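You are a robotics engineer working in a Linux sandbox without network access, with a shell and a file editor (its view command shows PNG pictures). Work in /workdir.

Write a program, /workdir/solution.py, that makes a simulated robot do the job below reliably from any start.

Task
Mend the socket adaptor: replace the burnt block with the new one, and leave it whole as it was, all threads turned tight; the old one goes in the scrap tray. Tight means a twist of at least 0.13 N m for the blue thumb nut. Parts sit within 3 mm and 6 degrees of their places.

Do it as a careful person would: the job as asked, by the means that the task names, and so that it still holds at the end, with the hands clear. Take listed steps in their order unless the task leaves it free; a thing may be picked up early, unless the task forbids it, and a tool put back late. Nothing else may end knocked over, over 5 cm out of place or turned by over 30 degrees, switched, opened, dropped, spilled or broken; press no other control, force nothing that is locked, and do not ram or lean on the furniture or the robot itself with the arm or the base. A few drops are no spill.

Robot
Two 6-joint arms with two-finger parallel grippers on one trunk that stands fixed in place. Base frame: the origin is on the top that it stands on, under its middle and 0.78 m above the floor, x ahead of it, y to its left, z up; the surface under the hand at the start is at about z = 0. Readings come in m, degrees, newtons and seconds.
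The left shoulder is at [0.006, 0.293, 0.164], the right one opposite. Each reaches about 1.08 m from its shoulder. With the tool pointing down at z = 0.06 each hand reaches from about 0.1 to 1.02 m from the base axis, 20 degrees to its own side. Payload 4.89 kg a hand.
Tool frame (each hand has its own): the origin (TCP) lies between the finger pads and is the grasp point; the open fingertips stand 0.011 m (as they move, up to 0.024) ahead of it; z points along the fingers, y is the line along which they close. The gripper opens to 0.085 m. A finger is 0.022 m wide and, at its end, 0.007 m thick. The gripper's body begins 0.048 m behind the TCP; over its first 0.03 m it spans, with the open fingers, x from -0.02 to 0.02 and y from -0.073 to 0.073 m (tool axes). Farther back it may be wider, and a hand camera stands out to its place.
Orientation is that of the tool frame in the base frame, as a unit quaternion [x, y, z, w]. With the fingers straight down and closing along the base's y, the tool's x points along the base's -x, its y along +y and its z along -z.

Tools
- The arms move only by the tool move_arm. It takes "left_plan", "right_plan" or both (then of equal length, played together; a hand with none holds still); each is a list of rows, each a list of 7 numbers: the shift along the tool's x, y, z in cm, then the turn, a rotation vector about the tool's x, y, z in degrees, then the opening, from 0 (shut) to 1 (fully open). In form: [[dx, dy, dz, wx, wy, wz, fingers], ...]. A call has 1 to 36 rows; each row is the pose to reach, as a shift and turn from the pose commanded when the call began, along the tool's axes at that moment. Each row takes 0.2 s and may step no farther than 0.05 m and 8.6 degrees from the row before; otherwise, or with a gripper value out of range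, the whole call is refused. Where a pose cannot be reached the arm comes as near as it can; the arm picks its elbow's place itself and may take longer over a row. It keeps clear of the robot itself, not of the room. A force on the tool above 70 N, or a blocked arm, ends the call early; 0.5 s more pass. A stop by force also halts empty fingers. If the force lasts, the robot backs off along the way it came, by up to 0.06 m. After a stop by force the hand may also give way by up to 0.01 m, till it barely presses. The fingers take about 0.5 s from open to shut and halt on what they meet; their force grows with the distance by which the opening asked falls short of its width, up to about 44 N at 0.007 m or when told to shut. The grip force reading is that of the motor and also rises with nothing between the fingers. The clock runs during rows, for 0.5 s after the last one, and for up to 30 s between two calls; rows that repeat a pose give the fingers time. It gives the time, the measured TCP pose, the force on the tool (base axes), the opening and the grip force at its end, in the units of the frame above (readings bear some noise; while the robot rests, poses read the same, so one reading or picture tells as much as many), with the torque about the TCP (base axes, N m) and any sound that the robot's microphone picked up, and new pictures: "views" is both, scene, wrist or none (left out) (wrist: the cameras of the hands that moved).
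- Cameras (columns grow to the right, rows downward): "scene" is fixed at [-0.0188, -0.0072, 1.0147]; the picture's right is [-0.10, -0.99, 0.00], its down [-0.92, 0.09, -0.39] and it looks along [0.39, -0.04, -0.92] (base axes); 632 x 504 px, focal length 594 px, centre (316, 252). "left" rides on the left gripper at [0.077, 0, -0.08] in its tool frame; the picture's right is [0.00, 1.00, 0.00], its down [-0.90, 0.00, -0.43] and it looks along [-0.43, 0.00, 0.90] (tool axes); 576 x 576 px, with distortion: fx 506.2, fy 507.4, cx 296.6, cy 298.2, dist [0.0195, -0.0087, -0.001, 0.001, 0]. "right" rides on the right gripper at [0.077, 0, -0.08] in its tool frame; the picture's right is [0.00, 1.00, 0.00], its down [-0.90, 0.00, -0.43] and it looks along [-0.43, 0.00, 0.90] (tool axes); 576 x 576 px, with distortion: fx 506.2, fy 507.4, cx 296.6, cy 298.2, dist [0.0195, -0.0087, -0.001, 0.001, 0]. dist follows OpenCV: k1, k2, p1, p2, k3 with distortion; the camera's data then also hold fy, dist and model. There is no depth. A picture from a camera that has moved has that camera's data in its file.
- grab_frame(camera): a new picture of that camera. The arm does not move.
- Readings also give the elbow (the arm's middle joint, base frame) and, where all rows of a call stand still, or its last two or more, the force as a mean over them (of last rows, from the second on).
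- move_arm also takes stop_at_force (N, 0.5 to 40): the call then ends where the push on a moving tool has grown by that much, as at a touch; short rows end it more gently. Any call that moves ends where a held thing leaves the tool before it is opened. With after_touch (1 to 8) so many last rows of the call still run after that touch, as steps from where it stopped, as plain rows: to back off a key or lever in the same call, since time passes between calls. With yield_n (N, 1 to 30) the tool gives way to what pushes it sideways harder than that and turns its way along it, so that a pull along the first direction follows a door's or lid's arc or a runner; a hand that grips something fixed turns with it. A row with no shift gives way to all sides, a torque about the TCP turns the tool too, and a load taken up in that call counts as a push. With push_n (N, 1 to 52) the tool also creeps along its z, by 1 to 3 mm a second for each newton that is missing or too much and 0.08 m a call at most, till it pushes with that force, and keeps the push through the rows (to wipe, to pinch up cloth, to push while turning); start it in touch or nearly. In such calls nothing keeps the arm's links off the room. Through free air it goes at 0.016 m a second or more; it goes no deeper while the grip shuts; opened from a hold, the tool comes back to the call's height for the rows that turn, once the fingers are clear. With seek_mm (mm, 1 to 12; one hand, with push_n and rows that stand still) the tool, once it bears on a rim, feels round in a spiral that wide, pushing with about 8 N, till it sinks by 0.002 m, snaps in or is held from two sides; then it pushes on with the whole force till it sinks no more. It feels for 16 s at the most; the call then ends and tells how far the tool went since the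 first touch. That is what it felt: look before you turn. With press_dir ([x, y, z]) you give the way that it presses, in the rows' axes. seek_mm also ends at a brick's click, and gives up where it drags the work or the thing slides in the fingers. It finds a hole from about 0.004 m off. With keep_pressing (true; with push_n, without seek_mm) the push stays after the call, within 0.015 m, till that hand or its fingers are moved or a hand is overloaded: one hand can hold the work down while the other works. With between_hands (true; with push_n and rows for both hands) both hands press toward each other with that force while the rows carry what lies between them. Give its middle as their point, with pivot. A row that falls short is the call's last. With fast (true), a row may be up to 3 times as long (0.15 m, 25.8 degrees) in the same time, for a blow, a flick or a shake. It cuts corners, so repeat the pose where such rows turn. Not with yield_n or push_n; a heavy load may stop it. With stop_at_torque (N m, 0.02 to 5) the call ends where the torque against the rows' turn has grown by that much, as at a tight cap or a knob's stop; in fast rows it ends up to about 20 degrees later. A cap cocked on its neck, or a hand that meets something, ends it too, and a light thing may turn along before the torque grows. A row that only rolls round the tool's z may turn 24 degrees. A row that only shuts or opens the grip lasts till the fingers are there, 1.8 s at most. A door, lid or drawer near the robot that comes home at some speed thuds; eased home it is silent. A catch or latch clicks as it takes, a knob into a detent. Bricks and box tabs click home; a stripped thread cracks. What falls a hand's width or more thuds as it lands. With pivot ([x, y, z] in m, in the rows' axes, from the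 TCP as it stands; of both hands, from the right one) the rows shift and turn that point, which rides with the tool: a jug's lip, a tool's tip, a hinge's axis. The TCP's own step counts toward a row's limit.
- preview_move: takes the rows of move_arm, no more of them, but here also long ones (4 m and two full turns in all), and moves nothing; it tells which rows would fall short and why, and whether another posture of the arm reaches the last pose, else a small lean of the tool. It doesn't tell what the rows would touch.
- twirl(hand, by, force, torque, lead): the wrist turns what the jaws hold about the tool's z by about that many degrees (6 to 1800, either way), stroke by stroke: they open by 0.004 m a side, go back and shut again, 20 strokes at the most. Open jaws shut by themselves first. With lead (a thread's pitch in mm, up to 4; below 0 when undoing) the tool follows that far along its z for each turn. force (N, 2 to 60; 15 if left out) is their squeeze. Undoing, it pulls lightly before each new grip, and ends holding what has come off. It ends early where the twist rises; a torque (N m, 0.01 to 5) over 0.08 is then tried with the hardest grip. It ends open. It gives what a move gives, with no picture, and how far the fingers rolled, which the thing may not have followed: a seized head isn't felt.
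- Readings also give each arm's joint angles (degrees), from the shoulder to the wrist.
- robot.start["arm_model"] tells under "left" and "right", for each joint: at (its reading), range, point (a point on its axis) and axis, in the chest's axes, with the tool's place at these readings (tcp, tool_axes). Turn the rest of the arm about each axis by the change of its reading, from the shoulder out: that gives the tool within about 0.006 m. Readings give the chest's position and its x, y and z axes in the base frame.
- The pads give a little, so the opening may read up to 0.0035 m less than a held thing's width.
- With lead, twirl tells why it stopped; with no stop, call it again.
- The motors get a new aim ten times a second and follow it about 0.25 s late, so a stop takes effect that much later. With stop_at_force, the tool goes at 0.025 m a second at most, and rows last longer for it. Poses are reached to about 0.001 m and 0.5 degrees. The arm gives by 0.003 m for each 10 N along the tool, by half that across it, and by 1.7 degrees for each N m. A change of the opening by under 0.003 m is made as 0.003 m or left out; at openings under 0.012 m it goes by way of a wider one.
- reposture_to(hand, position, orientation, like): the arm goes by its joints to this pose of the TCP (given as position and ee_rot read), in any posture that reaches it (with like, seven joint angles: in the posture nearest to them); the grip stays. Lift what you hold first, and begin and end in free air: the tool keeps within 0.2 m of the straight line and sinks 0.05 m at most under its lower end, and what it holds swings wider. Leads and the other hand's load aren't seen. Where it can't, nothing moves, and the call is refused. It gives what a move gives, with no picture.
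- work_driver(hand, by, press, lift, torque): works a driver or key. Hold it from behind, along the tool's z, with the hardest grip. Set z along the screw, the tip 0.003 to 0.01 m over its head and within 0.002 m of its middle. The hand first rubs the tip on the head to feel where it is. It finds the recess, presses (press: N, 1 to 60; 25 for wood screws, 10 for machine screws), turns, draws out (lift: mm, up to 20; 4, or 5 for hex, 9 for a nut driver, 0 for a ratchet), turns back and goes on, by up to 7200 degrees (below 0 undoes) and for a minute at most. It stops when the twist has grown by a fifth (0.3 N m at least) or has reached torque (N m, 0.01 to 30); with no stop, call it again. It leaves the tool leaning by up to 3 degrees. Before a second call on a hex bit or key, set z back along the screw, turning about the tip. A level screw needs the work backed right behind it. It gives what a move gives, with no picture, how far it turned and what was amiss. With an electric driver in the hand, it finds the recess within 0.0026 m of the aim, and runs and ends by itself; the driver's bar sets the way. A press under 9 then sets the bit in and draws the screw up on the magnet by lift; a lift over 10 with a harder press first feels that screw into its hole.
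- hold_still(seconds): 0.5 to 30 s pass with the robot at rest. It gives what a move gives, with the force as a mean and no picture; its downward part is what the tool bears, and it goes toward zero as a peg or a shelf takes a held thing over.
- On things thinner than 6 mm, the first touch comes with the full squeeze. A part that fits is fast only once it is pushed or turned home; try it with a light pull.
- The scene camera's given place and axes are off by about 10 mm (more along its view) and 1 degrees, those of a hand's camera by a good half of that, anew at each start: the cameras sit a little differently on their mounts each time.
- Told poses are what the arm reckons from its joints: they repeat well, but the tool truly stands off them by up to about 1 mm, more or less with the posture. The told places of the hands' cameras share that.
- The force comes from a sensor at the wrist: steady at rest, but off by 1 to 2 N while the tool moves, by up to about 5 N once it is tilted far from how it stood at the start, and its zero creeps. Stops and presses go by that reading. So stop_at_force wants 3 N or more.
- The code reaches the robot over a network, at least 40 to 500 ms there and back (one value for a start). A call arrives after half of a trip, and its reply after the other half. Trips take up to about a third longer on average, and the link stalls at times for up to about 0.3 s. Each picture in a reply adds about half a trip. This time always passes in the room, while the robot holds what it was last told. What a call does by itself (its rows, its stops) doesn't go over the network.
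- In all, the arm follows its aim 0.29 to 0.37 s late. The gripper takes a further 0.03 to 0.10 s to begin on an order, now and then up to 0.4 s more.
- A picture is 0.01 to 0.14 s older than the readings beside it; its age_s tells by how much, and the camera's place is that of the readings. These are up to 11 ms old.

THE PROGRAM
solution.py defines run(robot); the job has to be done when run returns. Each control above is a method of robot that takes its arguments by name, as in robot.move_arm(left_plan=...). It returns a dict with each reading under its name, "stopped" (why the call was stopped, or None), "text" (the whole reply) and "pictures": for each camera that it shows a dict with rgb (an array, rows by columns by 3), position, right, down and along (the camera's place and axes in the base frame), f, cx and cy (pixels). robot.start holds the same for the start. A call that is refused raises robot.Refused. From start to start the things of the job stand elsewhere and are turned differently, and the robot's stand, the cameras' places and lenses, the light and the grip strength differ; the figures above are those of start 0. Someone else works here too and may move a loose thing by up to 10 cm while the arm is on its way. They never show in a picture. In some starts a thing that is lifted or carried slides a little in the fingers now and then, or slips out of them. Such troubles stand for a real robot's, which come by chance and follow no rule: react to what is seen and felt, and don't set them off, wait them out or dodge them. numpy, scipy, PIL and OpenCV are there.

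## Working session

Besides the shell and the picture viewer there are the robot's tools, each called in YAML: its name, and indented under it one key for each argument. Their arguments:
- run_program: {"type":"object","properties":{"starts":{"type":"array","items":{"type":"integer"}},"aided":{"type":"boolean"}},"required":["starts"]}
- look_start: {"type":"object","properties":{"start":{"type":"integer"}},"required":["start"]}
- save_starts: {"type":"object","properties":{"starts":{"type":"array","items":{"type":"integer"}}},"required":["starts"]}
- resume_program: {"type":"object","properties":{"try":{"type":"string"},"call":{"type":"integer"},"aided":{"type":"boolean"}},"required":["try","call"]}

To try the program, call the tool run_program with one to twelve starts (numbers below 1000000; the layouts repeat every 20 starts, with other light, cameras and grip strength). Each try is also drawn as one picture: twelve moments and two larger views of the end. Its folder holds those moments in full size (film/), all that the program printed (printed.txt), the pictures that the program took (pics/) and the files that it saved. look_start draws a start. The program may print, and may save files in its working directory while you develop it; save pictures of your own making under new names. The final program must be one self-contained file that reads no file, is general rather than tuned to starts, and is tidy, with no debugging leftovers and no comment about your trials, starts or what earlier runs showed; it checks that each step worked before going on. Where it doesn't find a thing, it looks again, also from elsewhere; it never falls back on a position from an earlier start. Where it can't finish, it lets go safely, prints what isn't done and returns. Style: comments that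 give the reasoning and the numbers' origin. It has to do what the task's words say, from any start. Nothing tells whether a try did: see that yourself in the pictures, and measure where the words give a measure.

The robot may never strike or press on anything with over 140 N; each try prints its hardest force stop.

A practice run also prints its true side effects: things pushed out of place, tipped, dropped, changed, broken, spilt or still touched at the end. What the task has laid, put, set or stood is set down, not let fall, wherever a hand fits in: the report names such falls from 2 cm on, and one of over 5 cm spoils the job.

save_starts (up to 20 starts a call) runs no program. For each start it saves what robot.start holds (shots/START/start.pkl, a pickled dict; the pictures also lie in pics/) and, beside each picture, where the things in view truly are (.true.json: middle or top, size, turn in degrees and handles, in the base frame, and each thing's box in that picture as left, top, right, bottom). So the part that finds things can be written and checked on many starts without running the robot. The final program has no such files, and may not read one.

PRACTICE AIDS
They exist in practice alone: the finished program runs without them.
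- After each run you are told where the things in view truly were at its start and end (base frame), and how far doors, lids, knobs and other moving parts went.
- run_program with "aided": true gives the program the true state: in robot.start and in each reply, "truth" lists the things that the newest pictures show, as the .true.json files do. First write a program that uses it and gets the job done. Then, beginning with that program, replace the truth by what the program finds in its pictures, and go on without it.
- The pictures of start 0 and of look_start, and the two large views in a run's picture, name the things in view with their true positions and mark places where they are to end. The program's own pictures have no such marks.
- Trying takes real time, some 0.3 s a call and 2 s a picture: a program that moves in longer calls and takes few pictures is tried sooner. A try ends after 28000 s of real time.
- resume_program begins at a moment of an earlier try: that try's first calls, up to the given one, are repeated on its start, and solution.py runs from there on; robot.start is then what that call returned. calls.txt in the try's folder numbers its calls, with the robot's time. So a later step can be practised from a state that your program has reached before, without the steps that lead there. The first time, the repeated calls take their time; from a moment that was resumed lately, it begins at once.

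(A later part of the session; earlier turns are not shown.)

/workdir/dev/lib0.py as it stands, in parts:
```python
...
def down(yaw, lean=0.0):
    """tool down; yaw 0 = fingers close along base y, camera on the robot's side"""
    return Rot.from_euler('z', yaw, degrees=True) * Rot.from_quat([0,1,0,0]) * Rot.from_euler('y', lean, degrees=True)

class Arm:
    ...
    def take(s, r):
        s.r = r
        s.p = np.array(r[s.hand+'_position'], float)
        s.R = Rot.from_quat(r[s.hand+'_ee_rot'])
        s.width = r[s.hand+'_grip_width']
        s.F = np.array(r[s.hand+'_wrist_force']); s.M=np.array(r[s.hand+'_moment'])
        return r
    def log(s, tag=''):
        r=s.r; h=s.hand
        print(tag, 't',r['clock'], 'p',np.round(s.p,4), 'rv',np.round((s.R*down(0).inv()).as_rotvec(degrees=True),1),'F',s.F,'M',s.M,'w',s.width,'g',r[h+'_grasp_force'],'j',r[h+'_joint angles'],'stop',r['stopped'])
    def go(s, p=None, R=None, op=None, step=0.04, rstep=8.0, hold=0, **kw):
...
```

```bash
cd /workdir; cat runs/003_start1/printed.txt | cut -c1-260; cat > dev/sheet.py <<'EOF'
import sys
from PIL import Image, ImageDraw
def sheet(names,out,cols=3,scale=1.0):
    ims=[Image.open(n).convert('RGB') for n in names]
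    ims=[im.resize((int(im.width*scale),int(im.height*scale))) for im in ims]
    w=max(i.width for i in ims);h=max(i.height for i in ims)
    W=Image.new('RGB',(w*cols,h*((len(ims)+cols-1)//cols)))
    for j,(im,n) in enumerate(zip(ims,names)):
        ImageDraw.Draw(im).text((3,3),'/'.join(n.split('/')[-3:]),fill=(255,0,255))
        W.paste(im,((j%cols)*w,(j//cols)*h))
    W.save(out)
if __name__=='__main__':
    sheet(sys.argv[4:],sys.argv[1],int(sys.argv[2]),float(sys.argv[3]))
EOF
python3 dev/sheet.py /tmp/s0.png 3 1 runs/003_start1/b*.png
```

```text
 t 1.6 p [ 0.3997 -0.1497  0.3497] rv [-0.1 -0.1  0. ] F [-0.4  0.2  0. ] M [-0.03 -0.05 -0.02] w 0.0851 g 0.0 j [20.6, -10.7, 0.0, 99.2, 88.6, 90.1, 20.6] stop None
 t 3.5 p [ 0.3346 -0.0152  0.1705] rv [-0.3  0.1 -0.1] F [-0.1 -0.3 -0.6] M [ 0.01  0.   -0.01] w 0.0 g 34.1 j [40.0, 2.9, 0.0, 113.7, 116.3, 90.2, 40.1] stop None
over t 4.7 p [0.3551 0.04   0.1307] rv [-0.2  0.1 -0.1] F [-0.2 -0.1 -0.4] M [ 0.02 -0.02  0.  ] w 0.0 g 34.2 j [43.2, 13.1, 0.0, 108.4, 121.3, 90.1, 43.2] stop None
touch shut t 6.9 p [0.3551 0.04   0.1198] rv [ 0.   0.  -0.1] F [-0.4 -0.1  0.7] M [ 0.02 -0.06  0.01] w 0.0 g 35.2 j [43.1, 13.9, 0.0, 109.4, 123.3, 90.0, 43.2] stop stopped in row 8 (right hand): the force on the tool changed by as much as was asked; the com
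   TEXT: ["right joints allow a turn about the tool's z of: [130.0, -210.0]", "stopped in row 8 (right hand): the force on the tool changed by as much as was asked; the commanded pose now lies on the row's line, as far along as the tool got"] ['stopped', 'text
 t 8.0 p [ 0.3353 -0.0156  0.1494] rv [ 0.2  0.  -0.1] F [-0.1 -0.3 -0.2] M [ 0.04 -0.02  0.  ] w 0.0381 g 0.0 j [39.8, 4.2, 0.0, 116.0, 120.3, 89.9, 39.9] stop None
 t 9.0 p [ 0.335  -0.0166  0.1505] rv [ 0.   0.  -0.1] F [-0.2 -0.2 -0.4] M [ 0.04 -0.03  0.  ] w 0.0381 g 0.0 j [39.8, 4.0, 0.0, 116.0, 120.0, 90.0, 39.9] stop None
 t 10.1 p [ 0.3344 -0.0155  0.1221] rv [ 0.   0.  -0.1] F [-0.1  0.1 -0.1] M [-0.01 -0.04  0.02] w 0.0381 g 0.1 j [39.9, 6.4, 0.0, 118.2, 124.5, 90.0, 40.0] stop None
 t 11.0 p [ 0.3357 -0.0161  0.1219] rv [ 0.   0.  -0.1] F [-0.2  0.3 -0.2] M [-0.05 -0.03  0.  ] w 0.0381 g 0.1 j [39.8, 6.4, 0.0, 118.2, 124.6, 90.0, 39.8] stop None
twirl t 45.4 p [ 0.3356 -0.0165  0.1228] rv [  0.5  -0.  179.8] F [-0.2 -0.2 -0.1] M [ 0.02 -0.03  0.01] w 0.0288 g 0.1 j [39.7, 6.3, 0.0, 118.0, 124.1, 89.8, -140.1] stop None
   TEXT: ['fingers rolled: -360.0', 'strokes: 4'] ['stopped', 'text', 'fingers rolled', 'strokes', 'truth', 'pictures']
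     {'name': 'new block', 'centre': [0.315, -0.145, 0.02], 'size': [0.074, 0.022, 0.022], 'yaw': -90.0, 'tilt': 0, 'foot_top_z': [0.009, 0.031]}
     {'name': 'red guard plate', 'centre': [0.336, 0.039, 0.079], 'size': [0.098, 0.032, 0.008], 'yaw': -90.0, 'tilt': 0, 'foot_top_z': [0.075, 0.083]}
     {'name': 'socket adaptor cover', 'centre': [0.335, 0.039, 0.08], 'size': [0.135, 0.058, 0.033], 'yaw': -90.0, 'tilt': 0, 'foot_top_z': [0.063, 0.096]}
     {'name': 'blue thumb nut', 'centre': [0.335, 0.095, 0.102], 'size': [0.019, 0.019, 0.012], 'yaw': -90.0, 'tilt': 0, 'foot_top_z': [0.096, 0.108]}
     {'name': 'blue thumb nut', 'centre': [0.335, -0.017, 0.103], 'size': [0.019, 0.019, 0.012], 'yaw': -90.0, 'tilt': 0, 'foot_top_z': [0.097, 0.109]}
     {'name': 'socket adaptor base', 'centre': [0.335, 0.039, 0.06], 'size': [0.135, 0.058, 0.094], 'yaw': -90.0, 'tilt': 0, 'foot_top_z': [0.013, 0.107]}
twirl t 80.0 p [ 0.3359 -0.0164  0.1232] rv [ -0.    0.5 179.8] F [-0.3 -0.2 -0.2] M [ 0.02 -0.05 -0.02] w 0.0288 g 0.0 j [39.9, 6.4, 0.0, 117.8, 124.0, 90.3, -139.9] stop None
   TEXT: ['fingers rolled: -360.0', 'strokes: 3'] ['stopped', 'text', 'fingers rolled', 'strokes', 'truth', 'pictures']
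     {'name': 'new block', 'centre': [0.315, -0.145, 0.02], 'size': [0.074, 0.022, 0.022], 'yaw': -90.0, 'tilt': 0, 'foot_top_z': [0.009, 0.031]}
     {'name': 'red guard plate', 'centre': [0.335, 0.039, 0.079], 'size': [0.098, 0.032, 0.008], 'yaw': -90.0, 'tilt': 0, 'foot_top_z': [0.075, 0.083]}
     {'name': 'socket adaptor cover', 'centre': [0.335, 0.04, 0.08], 'size': [0.135, 0.058, 0.033], 'yaw': -90.0, 'tilt': 0, 'foot_top_z': [0.063, 0.096]}
     {'name': 'blue thumb nut', 'centre': [0.335, 0.096, 0.102], 'size': [0.019, 0.019, 0.012], 'yaw': -90.0, 'tilt': 0, 'foot_top_z': [0.096, 0.108]}
     {'name': 'blue thumb nut', 'centre': [0.336, -0.016, 0.104], 'size': [0.019, 0.019, 0.012], 'yaw': -90.0, 'tilt': 0, 'foot_top_z': [0.098, 0.11]}
     {'name': 'socket adaptor base', 'centre': [0.335, 0.04, 0.06], 'size': [0.135, 0.058, 0.094], 'yaw': -90.0, 'tilt': 0, 'foot_top_z': [0.013, 0.107]}
twirl t 114.3 p [ 0.335  -0.0163  0.1253] rv [ -0.9  -0.4 179.7] F [-0.4  0.  -0.5] M [-0.01 -0.08 -0.01] w 0.0288 g 0.1 j [39.9, 5.8, 0.0, 118.4, 124.8, 90.2, -139.8] stop None
   TEXT: ['fingers rolled: -360.0', 'strokes: 3'] ['stopped', 'text', 'fingers rolled', 'strokes', 'truth', 'pictures']
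     {'name': 'new block', 'centre': [0.315, -0.145, 0.02], 'size': [0.074, 0.022, 0.022], 'yaw': -90.0, 'tilt': 0, 'foot_top_z': [0.009, 0.031]}
     {'name': 'red guard plate', 'centre': [0.336, 0.04, 0.079], 'size': [0.098, 0.032, 0.008], 'yaw': -90.0, 'tilt': 0, 'foot_top_z': [0.075, 0.083]}
     {'name': 'socket adaptor cover', 'centre': [0.335, 0.04, 0.08], 'size': [0.135, 0.058, 0.033], 'yaw': -90.0, 'tilt': 0, 'foot_top_z': [0.063, 0.096]}
     {'name': 'blue thumb nut', 'centre': [0.335, 0.096, 0.102], 'size': [0.019, 0.019, 0.012], 'yaw': -90.0, 'tilt': 0, 'foot_top_z': [0.096, 0.108]}
     {'name': 'blue thumb nut', 'centre': [0.336, -0.016, 0.104], 'size': [0.019, 0.019, 0.012], 'yaw': -90.0, 'tilt': 0, 'foot_top_z': [0.098, 0.11]}
     {'name': 'socket adaptor base', 'centre': [0.335, 0.04, 0.06], 'size': [0.135, 0.058, 0.094], 'yaw': -90.0, 'tilt': 0, 'foot_top_z': [0.013, 0.107]}
twirl t 146.8 p [ 0.3348 -0.0157  0.131 ] rv [ -0.4   0.7 179.4] F [-0.6 -0.1 -2.2] M [-0.11 -0.06 -0.01] w 0.0189 g 44.8 j [40.1, 5.7, 0.0, 117.3, 122.8, 90.5, -139.3] stop it has come off its thread and is still held
   TEXT: ['fingers rolled: -360.0', 'strokes: 3', 'stopped: it has come off its thread and is still held'] ['stopped', 'text', 'fingers rolled', 'strokes', 'truth', 'pictures']
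     {'name': 'new block', 'centre': [0.315, -0.145, 0.02], 'size': [0.074, 0.022, 0.022], 'yaw': -90.0, 'tilt': 0, 'foot_top_z': [0.009, 0.031]}
     {'name': 'red guard plate', 'centre': [0.335, 0.039, 0.083], 'size': [0.098, 0.032, 0.008], 'yaw': -90.0, 'tilt': 1, 'foot_top_z': [0.079, 0.088]}
     {'name': 'socket adaptor cover', 'centre': [0.335, 0.04, 0.084], 'size': [0.135, 0.058, 0.033], 'yaw': -89.0, 'tilt': 1, 'foot_top_z': [0.067, 0.101]}
     {'name': 'blue thumb nut', 'centre': [0.334, 0.096, 0.106], 'size': [0.019, 0.019, 0.012], 'yaw': -89.0, 'tilt': 1, 'foot_top_z': [0.1, 0.112]}
     {'name': 'blue thumb nut', 'centre': [0.335, -0.016, 0.11], 'size': [0.019, 0.019, 0.012], 'yaw': -91.0, 'tilt': 1, 'foot_top_z': [0.104, 0.116]}
     {'name': 'socket adaptor base', 'centre': [0.335, 0.04, 0.064], 'size': [0.135, 0.058, 0.094], 'yaw': -89.0, 'tilt': 1, 'foot_top_z': [0.017, 0.112]}
```

View /tmp/s0.png

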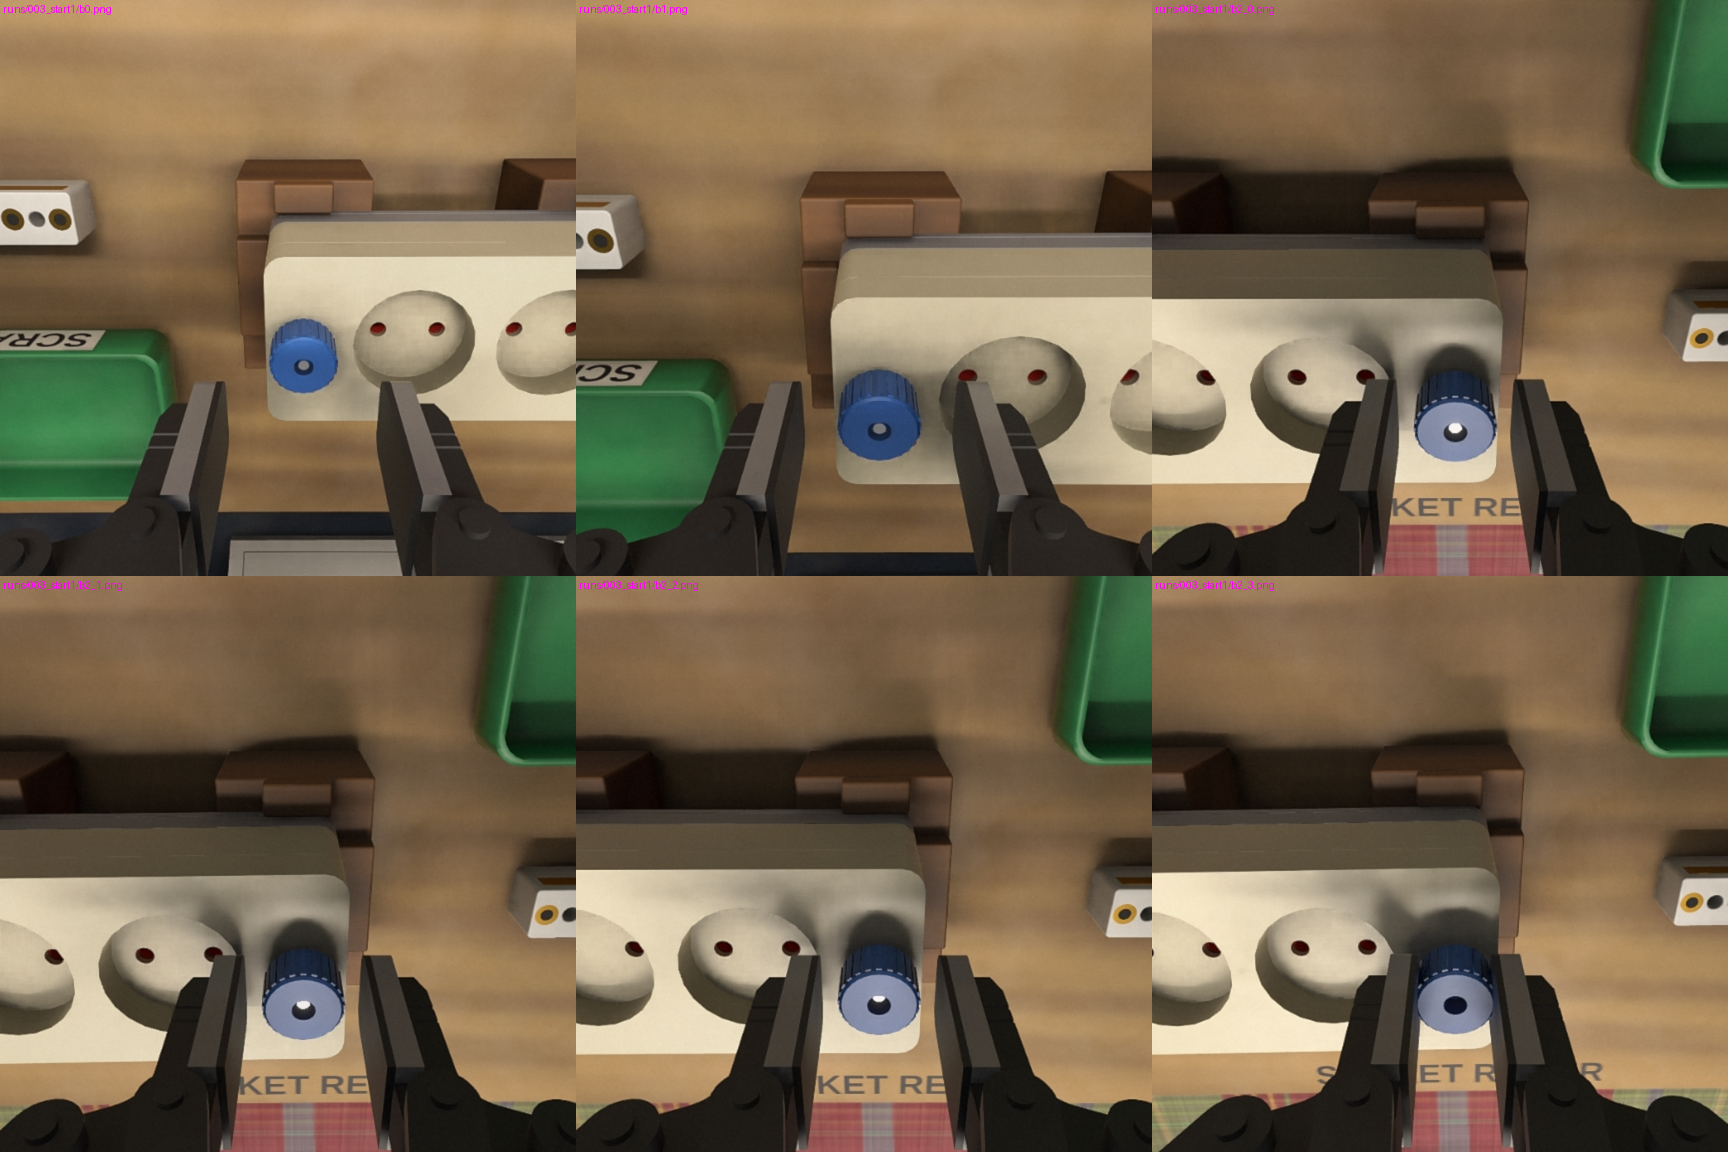

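```bash
cd /workdir && cat > dev/e3.py <<'EOF'
def show(r, keys=('block','adaptor','nut','shutter','plate')):
    for t in r.get('truth',[]):
        if any(k in t['name'] for k in keys): print('    ',t['name'],t['centre'],t.get('yaw'),t.get('tilt'),t.get('foot_top_z'))
def run(robot):
    A = Arm(robot,'right')
    A.go([0.40,-0.15,0.35], down(0)); A.log()
    A.go([0.335,-0.016,0.17],op=0.4); A.log()
    p0=A.p.copy(); c=np.zeros(3)
    def rel(d,n=1,hold=0):
        nonlocal c
        dt=down(0).inv().apply(np.array(d)/10.)
        rows=[[*(dt*k/n),0,0,0,0.4] for k in range(1,n+1)]; rows+=[rows[-1]]*hold
        A.take(robot.move_arm(right_plan=[[float(x) for x in q] for q in rows])); c=c+d
        print('d',d,'cmd',c,'err',np.round((A.p-p0)*1000-c,1),'rv',np.round((A.R*down(0).inv()).as_rotvec(degrees=True),2),A.F)
    for k in range(3): rel([0,0,0])
    for k in range(5): rel([0.4,0,0])
    for k in range(5): rel([-0.4,0,0])
    for k in range(5): rel([0,0.4,0])
    for k in range(5): rel([0,0,-0.4])
    rel([0,0,0],hold=10)
    for k in range(3):
        rel([0,0,20]); rel([0,0,0],hold=4); rel([0,0,-20]); rel([0,0,0],hold=4)
    for k in range(3):
        rel([0,0,20],n=10,hold=3);  rel([0,0,-20],n=10,hold=3)
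    for k in range(2):
        rel([0,100,0],n=5,hold=3);  rel([0,-100,0],n=5,hold=3)
    A.take(robot.hold_still(seconds=3)); A.log()
EOF
cat dev/lib0.py dev/e3.py > solution.py
```

```text
(no output)
```

run_program:
  starts: [1]

```text
start 1: the program ran to its end; ended at 78 s after 49 calls; force stops 0; side effects: none; picture: runs/004_start1/film.png
truly, at the start (base frame, m): new block middle [0.315, -0.145, 0.02], turned -90.0 degrees; socket adaptor cover middle [0.335, 0.04, 0.079], turned -90.0 degrees; blue thumb nut middle [0.335, 0.096, 0.102], turned -90.0 degrees; blue thumb nut middle [0.335, -0.016, 0.102], turned -90.0 degrees; scrap tray top [0.42, -0.145, 0.013], turned -90.0 degrees; spray head middle [0.624, -0.415, 0.111], turned 152.0 degrees; leaflet middle [0.63, 0.15, 0.133], turned -90.0 degrees; heat dial middle [0.674, -0.214, 0.101], turned to 0.0 degrees (shut 0.0, open 270.0); red iron middle [0.692, -0.171, 0.129], turned 150.0 degrees; spray trigger middle [0.657, -0.433, 0.162], turned to -0.0 degrees (shut 0.0, open 20.0); scrap tray middle [0.42, -0.145, 0.023], turned -90.0 degrees; purple spray bottle middle [0.621, -0.414, 0.081], turned 152.0 degrees; socket adaptor base middle [0.335, 0.04, 0.06], turned -90.0 degrees; socket repair board middle [0.345, -0.02, 0.028], turned -90.0 degrees
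truly, at the end (base frame, m): new block middle [0.315, -0.145, 0.02], turned -90.0 degrees; red guard plate middle [0.335, 0.04, 0.079], turned -90.0 degrees; socket adaptor cover middle [0.335, 0.04, 0.079], turned -90.0 degrees; blue thumb nut middle [0.335, 0.096, 0.102], turned -90.0 degrees; blue thumb nut middle [0.335, -0.016, 0.102], turned -90.0 degrees; scrap tray top [0.42, -0.145, 0.013], turned -90.0 degrees; socket adaptor base middle [0.335, 0.04, 0.06], turned -90.0 degrees; socket repair board middle [0.345, -0.02, 0.028], turned -90.0 degrees; scrap tray middle [0.42, -0.145, 0.023], turned -90.0 degrees; leaflet middle [0.63, 0.15, 0.133], turned -90.0 degrees; heat dial middle [0.674, -0.214, 0.101], turned to 0.0 degrees (shut 0.0, open 270.0); red iron middle [0.692, -0.171, 0.129], turned 150.0 degrees
truly, parts that move: heat dial turns from 0 (shut) to 270 (open) degrees: 0 at the start, 0 to 0 on the way, 0 at the end; spray trigger turns from 0 (shut) to 20 (open) degrees: -0 at the start, -0 to -0 on the way, -0 at the end
  0.3 -0.6] rv [ 0.   -0.11  0.  ] [-0.4 -0.5  0.1]
d [0, 0, 20] cmd [1.11022302e-16 2.00000000e+00 1.80000000e+01] err [ 0.5  0.4 -0.8] rv [ 0.   -0.11  0.  ] [-0.4 -0.2 -0.2]
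d [0, 0, 0] cmd [1.11022302e-16 2.00000000e+00 1.80000000e+01] err [ 0.4  0.3 -0.9] rv [ 0.   -0.11  0.  ] [-0.3 -0.1 -0.3]
d [0, 0, -20] cmd [ 1.11022302e-16  2.00000000e+00 -2.00000000e+00] err [-0.4  0.  -0.2] rv [ 0.   -0.11  0.  ] [-0.4 -0.1 -0.1]
d [0, 0, 0] cmd [ 1.11022302e-16  2.00000000e+00 -2.00000000e+00] err [-0.1  0.1 -0.3] rv [ 0.   -0.11  0.  ] [-0.4 -0.1 -0.3]
d [0, 0, 20] cmd [1.11022302e-16 2.00000000e+00 1.80000000e+01] err [-0.   0.3 -1. ] rv [ 0.   -0.11  0.  ] [-0.3 -0.3 -1. ]
d [0, 0, 0] cmd [1.11022302e-16 2.00000000e+00 1.80000000e+01] err [-0.   0.3 -1.1] rv [ 0.   -0.11  0.  ] [-0.2 -0.4 -0.8]
d [0, 0, -20] cmd [ 1.11022302e-16  2.00000000e+00 -2.00000000e+00] err [-0.1  0.2 -0.4] rv [0. 0. 0.] [-0.3  0.  -0.3]
d [0, 0, 0] cmd [ 1.11022302e-16  2.00000000e+00 -2.00000000e+00] err [-0.1  0.2 -0.2] rv [ 0.   -0.11  0.  ] [-0.5  0.  -0.3]
d [0, 0, 20] cmd [1.11022302e-16 2.00000000e+00 1.80000000e+01] err [-0.1  0.2 -0.2] rv [ 0.   -0.11  0.  ] [-0.3 -0.2 -0.3]
d [0, 0, -20] cmd [ 1.11022302e-16  2.00000000e+00 -2.00000000e+00] err [-0.1  0.3 -0.4] rv [ 0.   -0.11  0.  ] [-0.3 -0.1 -0.2]
d [0, 0, 20] cmd [1.11022302e-16 2.00000000e+00 1.80000000e+01] err [-0.   0.1 -0.7] rv [ 0.   -0.11  0.  ] [-0.2 -0.2 -0.3]
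d [0, 0, -20] cmd [ 1.11022302e-16  2.00000000e+00 -2.00000000e+00] err [ 0.1 -0.1 -0.3] rv [ 0.   -0.11  0.  ] [ 0.   0.1 -0.2]
d [0, 0, 20] cmd [1.11022302e-16 2.00000000e+00 1.80000000e+01] err [-0.   0.1 -0.3] rv [ 0.   -0.11  0.  ] [-0.1  0.3 -0.7]
d [0, 0, -20] cmd [ 1.11022302e-16  2.00000000e+00 -2.00000000e+00] err [-0.1  0.2 -0.1] rv [ 0.   -0.11  0.  ] [ 0.   0.1 -0.2]
d [0, 100, 0] cmd [ 1.11022302e-16  1.02000000e+02 -2.00000000e+00] err [-0.3 -0.2 -0.6] rv [ 0.   -0.11  0.  ] [-0.2 -0.2 -0.2]
d [0, -100, 0] cmd [ 1.11022302e-16  2.00000000e+00 -2.00000000e+00] err [-0.   0.1 -0.7] rv [ 0.   -0.11  0.  ] [ 0.2 -0.1 -0.1]
d [0, 100, 0] cmd [ 1.11022302e-16  1.02000000e+02 -2.00000000e+00] err [ 0.6 -0.2 -0.4] rv [ 0.   -0.11  0.  ] [-0.2 -0.5 -0.1]
d [0, -100, 0] cmd [ 1.11022302e-16  2.00000000e+00 -2.00000000e+00] err [-0.1  0.2 -0.7] rv [ 0.   -0.11  0.  ] [-0.3  0.3 -0.2]
 t 77.8 p [ 0.3344 -0.0132  0.1683] rv [ 0.  -0.1  0. ] F [-0.2  0.5 -0.1] M [-0.05 -0.02  0.  ] w 0.0339 g 0.1 j [40.2, 3.1, 0.0, 114.0, 117.1, 90.0, 40.2] stop None
```

```bash
cd /workdir; cat runs/004_start1/printed.txt | cut -c1-200
```

```text
 t 1.6 p [ 0.3999 -0.1497  0.3498] rv [-0.1 -0.1  0. ] F [-0.2 -0.1  0.1] M [ 0.01 -0.02 -0.01] w 0.0851 g 0.0 j [20.6, -10.7, 0.0, 99.2, 88.6, 90.1, 20.6] stop None
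 t 3.5 p [ 0.3345 -0.0154  0.171 ] rv [-0.1 -0.1  0. ] F [-0.3 -0.4 -0.1] M [ 0.04 -0.04  0.  ] w 0.0339 g 0.0 j [40.0, 2.7, 0.0, 113.9, 116.6, 90.2, 40.1] stop None
d [0, 0, 0] cmd [0. 0. 0.] err [ 0.2 -0.1 -0.1] rv [ 0.   -0.11  0.  ] [ 0.2 -0.5 -0.2]
d [0, 0, 0] cmd [0. 0. 0.] err [ 0.2 -0.1 -0.2] rv [ 0.   -0.11  0.  ] [-0.1 -0.4 -0.3]
d [0, 0, 0] cmd [0. 0. 0.] err [ 0.2 -0.1 -0.1] rv [ 0.   -0.11  0.  ] [-0.1 -0.5 -0.1]
d [0.4, 0, 0] cmd [0.4 0.  0. ] err [-0.2 -0.1 -0.2] rv [ 0.   -0.11  0.  ] [-0.1 -0.2 -0.4]
d [0.4, 0, 0] cmd [0.8 0.  0. ] err [0.4 0.3 0. ] rv [ 0.   -0.11  0.  ] [-0.3 -0.5 -0.2]
d [0.4, 0, 0] cmd [1.2 0.  0. ] err [-0.   0.3 -0.1] rv [ 0.   -0.11  0.  ] [ 0.  -0.5 -0.2]
d [0.4, 0, 0] cmd [1.6 0.  0. ] err [-0.4  0.3 -0.1] rv [ 0.   -0.11  0.  ] [-0.3 -0.6 -0.2]
d [0.4, 0, 0] cmd [2. 0. 0.] err [ 0.6 -0.4 -0.2] rv [ 0.   -0.11  0.  ] [-0.2 -0.3 -0.1]
d [-0.4, 0, 0] cmd [1.6 0.  0. ] err [ 1.  -0.4 -0.2] rv [ 0.   -0.11  0.  ] [-0.3 -0.2 -0.1]
d [-0.4, 0, 0] cmd [1.2 0.  0. ] err [ 0.2 -0.6 -0.1] rv [ 0.   -0.11  0.  ] [-0.3  0.1  0.1]
d [-0.4, 0, 0] cmd [0.8 0.  0. ] err [0.3 0.5 0. ] rv [ 0.   -0.11  0.  ] [-0.5 -0.3 -0.1]
d [-0.4, 0, 0] cmd [0.4 0.  0. ] err [-0.1  0.  -0.3] rv [ 0.   -0.11  0.  ] [-0.4 -0.2  0. ]
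d [-0.4, 0, 0] cmd [1.11022302e-16 0.00000000e+00 0.00000000e+00] err [ 0.3  0.  -0.2] rv [ 0.   -0.11  0.  ] [-0.4 -0.1 -0.1]
d [0, 0.4, 0] cmd [1.11022302e-16 4.00000000e-01 0.00000000e+00] err [ 0.3 -0.4 -0.2] rv [ 0.   -0.11  0.  ] [-0.3 -0.2  0. ]
d [0, 0.4, 0] cmd [1.11022302e-16 8.00000000e-01 0.00000000e+00] err [-0.   0.3 -0.2] rv [ 0.   -0.11  0.  ] [-0.2 -0.2 -0.1]
d [0, 0.4, 0] cmd [1.11022302e-16 1.20000000e+00 0.00000000e+00] err [-0.  -0.1 -0.2] rv [ 0.   -0.11  0.  ] [-0.3 -0.2  0. ]
d [0, 0.4, 0] cmd [1.11022302e-16 1.60000000e+00 0.00000000e+00] err [-0.  -0.6 -0.2] rv [ 0.   -0.11  0.  ] [-0.2 -0.2 -0.2]
d [0, 0.4, 0] cmd [1.11022302e-16 2.00000000e+00 0.00000000e+00] err [ 0.6  0.2 -0.2] rv [ 0.   -0.11  0.  ] [-0.4 -0.4  0. ]
d [0, 0, -0.4] cmd [ 1.11022302e-16  2.00000000e+00 -4.00000000e-01] err [ 0.4  0.4 -0.9] rv [ 0.   -0.11  0.  ] [-0.3 -0.3  0.2]
d [0, 0, -0.4] cmd [ 1.11022302e-16  2.00000000e+00 -8.00000000e-01] err [ 0.5  0.4 -0.5] rv [ 0.   -0.11  0.  ] [-0.1 -0.2 -0.1]
d [0, 0, -0.4] cmd [ 1.11022302e-16  2.00000000e+00 -1.20000000e+00] err [ 0.5  0.4 -0.1] rv [ 0.   -0.11  0.  ] [-0.3 -0.2 -0.3]
d [0, 0, -0.4] cmd [ 1.11022302e-16  2.00000000e+00 -1.60000000e+00] err [ 0.3  0.4 -0.8] rv [ 0.   -0.11  0.  ] [-0.3 -0.5 -0.2]
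d [0, 0, -0.4] cmd [ 1.11022302e-16  2.00000000e+00 -2.00000000e+00] err [ 0.3  0.4 -0.3] rv [ 0.   -0.11  0.  ] [-0.2 -0.3  0. ]
d [0, 0, 0] cmd [ 1.11022302e-16  2.00000000e+00 -2.00000000e+00] err [ 0.4  0.4 -0.3] rv [ 0.   -0.11  0.  ] [-0.4 -0.4 -0.1]
d [0, 0, 20] cmd [1.11022302e-16 2.00000000e+00 1.80000000e+01] err [ 0.3  0.2 -0.9] rv [ 0.   -0.11  0.  ] [-0.4 -0.2 -0.4]
d [0, 0, 0] cmd [1.11022302e-16 2.00000000e+00 1.80000000e+01] err [ 0.3  0.1 -1. ] rv [ 0.   -0.11  0.  ] [-0.3 -0.1 -0.3]
d [0, 0, -20] cmd [ 1.11022302e-16  2.00000000e+00 -2.00000000e+00] err [ 0.6  0.3 -0.6] rv [0. 0. 0.] [-0.3 -0.1  0.2]
d [0, 0, 0] cmd [ 1.11022302e-16  2.00000000e+00 -2.00000000e+00] err [ 0.6  0.3 -0.6] rv [ 0.   -0.11  0.  ] [-0.4 -0.5  0.1]
d [0, 0, 20] cmd [1.11022302e-16 2.00000000e+00 1.80000000e+01] err [ 0.5  0.4 -0.8] rv [ 0.   -0.11  0.  ] [-0.4 -0.2 -0.2]
d [0, 0, 0] cmd [1.11022302e-16 2.00000000e+00 1.80000000e+01] err [ 0.4  0.3 -0.9] rv [ 0.   -0.11  0.  ] [-0.3 -0.1 -0.3]
d [0, 0, -20] cmd [ 1.11022302e-16  2.00000000e+00 -2.00000000e+00] err [-0.4  0.  -0.2] rv [ 0.   -0.11  0.  ] [-0.4 -0.1 -0.1]
d [0, 0, 0] cmd [ 1.11022302e-16  2.00000000e+00 -2.00000000e+00] err [-0.1  0.1 -0.3] rv [ 0.   -0.11  0.  ] [-0.4 -0.1 -0.3]
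d [0, 0, 20] cmd [1.11022302e-16 2.00000000e+00 1.80000000e+01] err [-0.   0.3 -1. ] rv [ 0.   -0.11  0.  ] [-0.3 -0.3 -1. ]
d [0, 0, 0] cmd [1.11022302e-16 2.00000000e+00 1.80000000e+01] err [-0.   0.3 -1.1] rv [ 0.   -0.11  0.  ] [-0.2 -0.4 -0.8]
d [0, 0, -20] cmd [ 1.11022302e-16  2.00000000e+00 -2.00000000e+00] err [-0.1  0.2 -0.4] rv [0. 0. 0.] [-0.3  0.  -0.3]
d [0, 0, 0] cmd [ 1.11022302e-16  2.00000000e+00 -2.00000000e+00] err [-0.1  0.2 -0.2] rv [ 0.   -0.11  0.  ] [-0.5  0.  -0.3]
d [0, 0, 20] cmd [1.11022302e-16 2.00000000e+00 1.80000000e+01] err [-0.1  0.2 -0.2] rv [ 0.   -0.11  0.  ] [-0.3 -0.2 -0.3]
d [0, 0, -20] cmd [ 1.11022302e-16  2.00000000e+00 -2.00000000e+00] err [-0.1  0.3 -0.4] rv [ 0.   -0.11  0.  ] [-0.3 -0.1 -0.2]
d [0, 0, 20] cmd [1.11022302e-16 2.00000000e+00 1.80000000e+01] err [-0.   0.1 -0.7] rv [ 0.   -0.11  0.  ] [-0.2 -0.2 -0.3]
d [0, 0, -20] cmd [ 1.11022302e-16  2.00000000e+00 -2.00000000e+00] err [ 0.1 -0.1 -0.3] rv [ 0.   -0.11  0.  ] [ 0.   0.1 -0.2]
d [0, 0, 20] cmd [1.11022302e-16 2.00000000e+00 1.80000000e+01] err [-0.   0.1 -0.3] rv [ 0.   -0.11  0.  ] [-0.1  0.3 -0.7]
d [0, 0, -20] cmd [ 1.11022302e-16  2.00000000e+00 -2.00000000e+00] err [-0.1  0.2 -0.1] rv [ 0.   -0.11  0.  ] [ 0.   0.1 -0.2]
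d [0, 100, 0] cmd [ 1.11022302e-16  1.02000000e+02 -2.00000000e+00] err [-0.3 -0.2 -0.6] rv [ 0.   -0.11  0.  ] [-0.2 -0.2 -0.2]
d [0, -100, 0] cmd [ 1.11022302e-16  2.00000000e+00 -2.00000000e+00] err [-0.   0.1 -0.7] rv [ 0.   -0.11  0.  ] [ 0.2 -0.1 -0.1]
d [0, 100, 0] cmd [ 1.11022302e-16  1.02000000e+02 -2.00000000e+00] err [ 0.6 -0.2 -0.4] rv [ 0.   -0.11  0.  ] [-0.2 -0.5 -0.1]
d [0, -100, 0] cmd [ 1.11022302e-16  2.00000000e+00 -2.00000000e+00] err [-0.1  0.2 -0.7] rv [ 0.   -0.11  0.  ] [-0.3  0.3 -0.2]
 t 77.8 p [ 0.3344 -0.0132  0.1683] rv [ 0.  -0.1  0. ] F [-0.2  0.5 -0.1] M [-0.05 -0.02  0.  ] w 0.0339 g 0.1 j [40.2, 3.1, 0.0, 114.0, 117.1, 90.0, 40.2] stop None
```

```bash
cd /workdir && cat > dev/lib1.py <<'EOF'
import numpy as np, cv2, pickle, json
from scipy.spatial.transform import Rotation as Rot

def down(yaw, lean=0.0):
    return Rot.from_euler('z', yaw, degrees=True) * Rot.from_quat([0,1,0,0]) * Rot.from_euler('y', lean, degrees=True)

class Arm:
    def __init__(s, robot, hand):
        s.robot, s.hand = robot, hand
        s.take(robot.start); s.open = min(1.0, s.width/0.085); s.sync()
        if s.r[hand+'_grasp_force']>10: s.open=0.0
    def sync(s):
        s.cp, s.cR = s.p.copy(), s.R
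        j=s.r[s.hand+'_joint angles']
        y=np.degrees((s.R*down(0).inv()).as_euler('zyx')[0])
        y0=j[0]-j[6] if s.hand=='right' else j[6]-j[0]
        s.yaw=y+360*round((y0-y)/360)
    def take(s, r):
        s.r = r
        s.p = np.array(r[s.hand+'_position'], float)
        s.R = Rot.from_quat(r[s.hand+'_ee_rot'])
        s.width = r[s.hand+'_grip_width']
        s.F = np.array(r[s.hand+'_wrist_force']); s.M=np.array(r[s.hand+'_moment'])
        return r
    def log(s, tag=''):
        r=s.r; h=s.hand
        print(tag, 't',r['clock'], 'p',np.round(s.p,4), 'rv',np.round((s.R*s.cR.inv()).as_rotvec(degrees=True),1),'yaw',round(s.yaw,1),'F',s.F,'M',s.M,'w',s.width,'g',r[h+'_grasp_force'],'j7',r[h+'_joint angles'][6],'stop',r['stopped'], [l for l in r['text'].split('\n') if not l.startswith(('left','right','chest','clock','stopped'))] or '')
    def play(s, poses, **kw):
        """poses: list of (p, yaw, opening)"""
        rows=[]
        for p,yaw,op in poses:
            rows.append([float(x) for x in (*(s.cR.inv().apply(np.array(p)-s.cp)*100), *(s.cR.inv()*down(yaw)).as_rotvec(degrees=True), op)])
        r = s.take(s.robot.move_arm(**{s.hand+'_plan': rows}, **kw))
        s.open=poses[-1][2]
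        if r['stopped'] or 'push_n' in kw or 'yield_n' in kw: s.sync()
        else: s.cp, s.cR, s.yaw = np.array(poses[-1][0],float), down(poses[-1][1]), poses[-1][1]
        return r
    def go(s, p=None, yaw=None, op=None, step=0.04, rstep=8.0, hold=0, **kw):
        p = s.cp.copy() if p is None else np.array(p,float)
        yaw = s.yaw if yaw is None else yaw
        op = s.open if op is None else op
        while True:
            d=p-s.cp; w=yaw-s.yaw
            n = int(max(1, np.ceil(np.linalg.norm(d)/step), np.ceil(abs(w)/rstep)))
            m = min(n, 36-hold)
            poses=[(s.cp+d*k/n, s.yaw+w*k/n, op) for k in range(1,m+1)]
            r=s.play(poses+[poses[-1]]*hold, **kw)
            if m == n or r['stopped']: return r
    def up(s,dz,**kw): return s.go(s.cp+[0,0,dz],**kw)
    def grip(s, op, **kw):
        return s.play([(s.cp,s.yaw,op)],**kw)
    def snap(s, name, cam=None):
        r = s.robot.grab_frame(camera=cam or s.hand)
        pic = r['pictures'][cam or s.hand]
        pickle.dump({'pic':pic,'p':s.p,'q':s.R.as_quat(),'truth':r.get('truth'),'width':s.width}, open(name+'.pkl','wb'))
        cv2.imwrite(name+'.png', pic['rgb'][...,::-1])
        return r
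def truth(r, name):
    return [x for x in r['truth'] if name in x['name']]
def show(r, keys=('block','adaptor','nut','shutter','plate')):
    print('     ', '; '.join(f"{t['name'].split()[-1]} {t['centre']} y{t.get('yaw')} t{t.get('tilt')}" for t in r.get('truth',[]) if any(k in t['name'] for k in keys)))
EOF
cat > dev/e4.py <<'EOF'
def run(robot):
    A = Arm(robot,'right')
    A.go([0.40,-0.15,0.35], 0); A.log()
    A.go([0.335,-0.016,0.16],-90,op=0.36); A.log()
    A.go([0.335,-0.016,0.122],hold=2); A.log()
    A.go(yaw=-125,rstep=23); A.log()
    for k in range(16):
        A.grip(0.0); A.log('grip')
        A.go(yaw=205,rstep=23.6,hold=3); A.log('turn %d'%k)
        if k>=3:
            A.up(0.003,hold=4); A.log('  pull'); r=A.snap('c%d'%k); show(r)
            n=[t for t in truth(r,'nut') if t['centre'][1]<0.04][0]; b=truth(r,'base')[0]
            if b['centre'][2]<0.0605 and k>3:
                A.up(0.003,hold=4); A.log('  pull'); r=A.snap('d%d'%k); show(r)
                b=truth(r,'base')[0]
                if b['centre'][2]<0.0605: break
                A.up(-0.003,hold=2)
            A.up(-0.003,hold=2)
        A.grip(0.33); A.log('  open')
        A.up(0.0007)
        A.go(yaw=-125,rstep=23.6); A.log('  back')
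EOF
cat dev/lib1.py dev/e4.py > solution.py
```

```text
(no output)
```

run_program:
  starts: [1]
  aided: true

```text
start 1: the program ran to its end; ended at 92 s after 49 calls; force stops 0; side effects: adaptor nut is still touched; picture: runs/005_start1/film.png
truly, at the start (base frame, m): new block middle [0.315, -0.145, 0.02], turned -90.0 degrees; socket adaptor cover middle [0.335, 0.04, 0.079], turned -90.0 degrees; blue thumb nut middle [0.335, 0.096, 0.102], turned -90.0 degrees; blue thumb nut middle [0.335, -0.016, 0.102], turned -90.0 degrees; scrap tray top [0.42, -0.145, 0.013], turned -90.0 degrees; spray head middle [0.624, -0.415, 0.111], turned 152.0 degrees; leaflet middle [0.63, 0.15, 0.133], turned -90.0 degrees; heat dial middle [0.674, -0.214, 0.101], turned to 0.0 degrees (shut 0.0, open 270.0); red iron middle [0.692, -0.171, 0.129], turned 150.0 degrees; spray trigger middle [0.657, -0.433, 0.162], turned to -0.0 degrees (shut 0.0, open 20.0); scrap tray middle [0.42, -0.145, 0.023], turned -90.0 degrees; purple spray bottle middle [0.621, -0.414, 0.081], turned 152.0 degrees; socket adaptor base middle [0.335, 0.04, 0.06], turned -90.0 degrees; socket repair board middle [0.345, -0.02, 0.028], turned -90.0 degrees
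truly, at the end (base frame, m): new block middle [0.315, -0.145, 0.02], turned -90.0 degrees; red guard plate middle [0.335, 0.04, 0.079], turned -90.0 degrees; socket adaptor cover middle [0.335, 0.04, 0.08], turned -90.0 degrees; blue thumb nut middle [0.335, 0.096, 0.102], turned -90.0 degrees; blue thumb nut middle [0.335, -0.015, 0.112], turned 49.0 degrees; scrap tray top [0.42, -0.145, 0.013], turned -90.0 degrees; socket adaptor base middle [0.335, 0.04, 0.06], turned -90.0 degrees; socket repair board middle [0.345, -0.02, 0.028], turned -90.0 degrees; scrap tray middle [0.42, -0.145, 0.023], turned -90.0 degrees; leaflet middle [0.63, 0.15, 0.133], turned -90.0 degrees; heat dial middle [0.674, -0.214, 0.101], turned to 0.0 degrees (shut 0.0, open 270.0); red iron middle [0.692, -0.171, 0.129], turned 150.0 degrees
truly, parts that move: heat dial turns from 0 (shut) to 270 (open) degrees: 0 at the start, 0 to 0 on the way, 0 at the end; spray trigger turns from 0 (shut) to 20 (open) degrees: -0 at the start, -0 to -0 on the way, -0 at the end
.335, 0.04, 0.081] y-89.0 t0; cover [0.335, 0.04, 0.081] y-90.0 t0; nut [0.335, 0.096, 0.104] y-90.0 t0; nut [0.335, -0.016, 0.108] y109.0 t0; base [0.335, 0.04, 0.062] y-90.0 t0
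  open t 64.2 p [ 0.3348 -0.016   0.125 ] rv [-0.1 -0.  -0.2] yaw 205.0 F [ 0.2 -0.4 -0.3] M [ 0.04  0.02 -0.01] w 0.0275 g 0.1 j7 -164.9 stop None 
  back t 68.7 p [ 0.3353 -0.0157  0.1252] rv [-0.1  0.2  0.1] yaw -125.0 F [-0.3  0.  -0.1] M [ 0.   -0.05 -0.01] w 0.0275 g 0.0 j7 164.7 stop None 
grip t 69.8 p [ 0.3353 -0.0158  0.1253] rv [-0.1  0.2  0.1] yaw -125.0 F [-0.4 -0.4  0.1] M [ 0.02 -0.05 -0.02] w 0.0189 g 45.2 j7 164.8 stop None 
turn 5 t 74.0 p [ 0.335  -0.0154  0.1261] rv [0.1 0.2 0.2] yaw 205.0 F [-0.9 -0.9  2.6] M [ 0.   -0.04 -0.05] w 0.0189 g 44.2 j7 -165.4 stop None 
  pull t 75.8 p [ 0.335  -0.0154  0.1277] rv [-0.1  0.1 -0. ] yaw 205.0 F [-0.5  0.  -2.2] M [-0.11 -0.05  0.  ] w 0.0189 g 45.2 j7 -165.0 stop None 
      block [0.315, -0.145, 0.02] y-90.0 t0; plate [0.335, 0.04, 0.08] y-90.0 t0; cover [0.335, 0.04, 0.081] y-90.0 t0; nut [0.335, 0.096, 0.103] y-90.0 t0; nut [0.335, -0.016, 0.108] y79.0 t0; base [0.335, 0.04, 0.061] y-90.0 t0
  open t 78.4 p [ 0.3348 -0.0154  0.1251] rv [ 0.1  0.1 -0. ] yaw 205.0 F [-0.3 -0.4  0. ] M [ 0.07 -0.04 -0.02] w 0.0285 g 0.0 j7 -165.1 stop None 
  back t 82.9 p [ 0.3348 -0.0156  0.1262] rv [0. 0. 0.] yaw -125.0 F [-0.1  0.1 -0.3] M [ 0.   -0.01 -0.01] w 0.0285 g 0.1 j7 164.8 stop None 
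grip t 84.1 p [ 0.3348 -0.0157  0.1263] rv [-0.1 -0.1  0. ] yaw -125.0 F [-0.4 -0.4  0.2] M [ 0.01 -0.05 -0.02] w 0.0176 g 44.6 j7 164.9 stop None 
turn 6 t 88.2 p [ 0.335  -0.0154  0.1267] rv [-0.2 -0.  -0.2] yaw 205.0 F [-0.1  0.  -0.2] M [-0.01 -0.03  0.02] w 0.0176 g 44.9 j7 -165.0 stop None 
  pull t 90.0 p [ 0.335  -0.0155  0.1292] rv [-0.2 -0.  -0.2] yaw 205.0 F [-0.2 -0.3  0. ] M [ 0.02 -0.05  0.  ] w 0.0176 g 45.0 j7 -164.9 stop None 
      block [0.315, -0.145, 0.02] y-90.0 t0; plate [0.335, 0.04, 0.079] y-90.0 t0; cover [0.335, 0.04, 0.08] y-90.0 t0; nut [0.335, 0.096, 0.102] y-90.0 t0; nut [0.335, -0.015, 0.109] y49.0 t0; base [0.335, 0.04, 0.06] y-90.0 t0
  pull t 91.9 p [ 0.335  -0.0153  0.1321] rv [-0.2 -0.  -0.2] yaw 205.0 F [-0.1  0.  -0.1] M [-0.01 -0.03 -0.02] w 0.0176 g 44.9 j7 -164.9 stop None 
      block [0.315, -0.145, 0.02] y-90.0 t0; plate [0.335, 0.04, 0.079] y-90.0 t0; cover [0.335, 0.04, 0.08] y-90.0 t0; nut [0.335, 0.096, 0.102] y-90.0 t0; nut [0.335, -0.015, 0.112] y49.0 t0; base [0.335, 0.04, 0.06] y-90.0 t0
```

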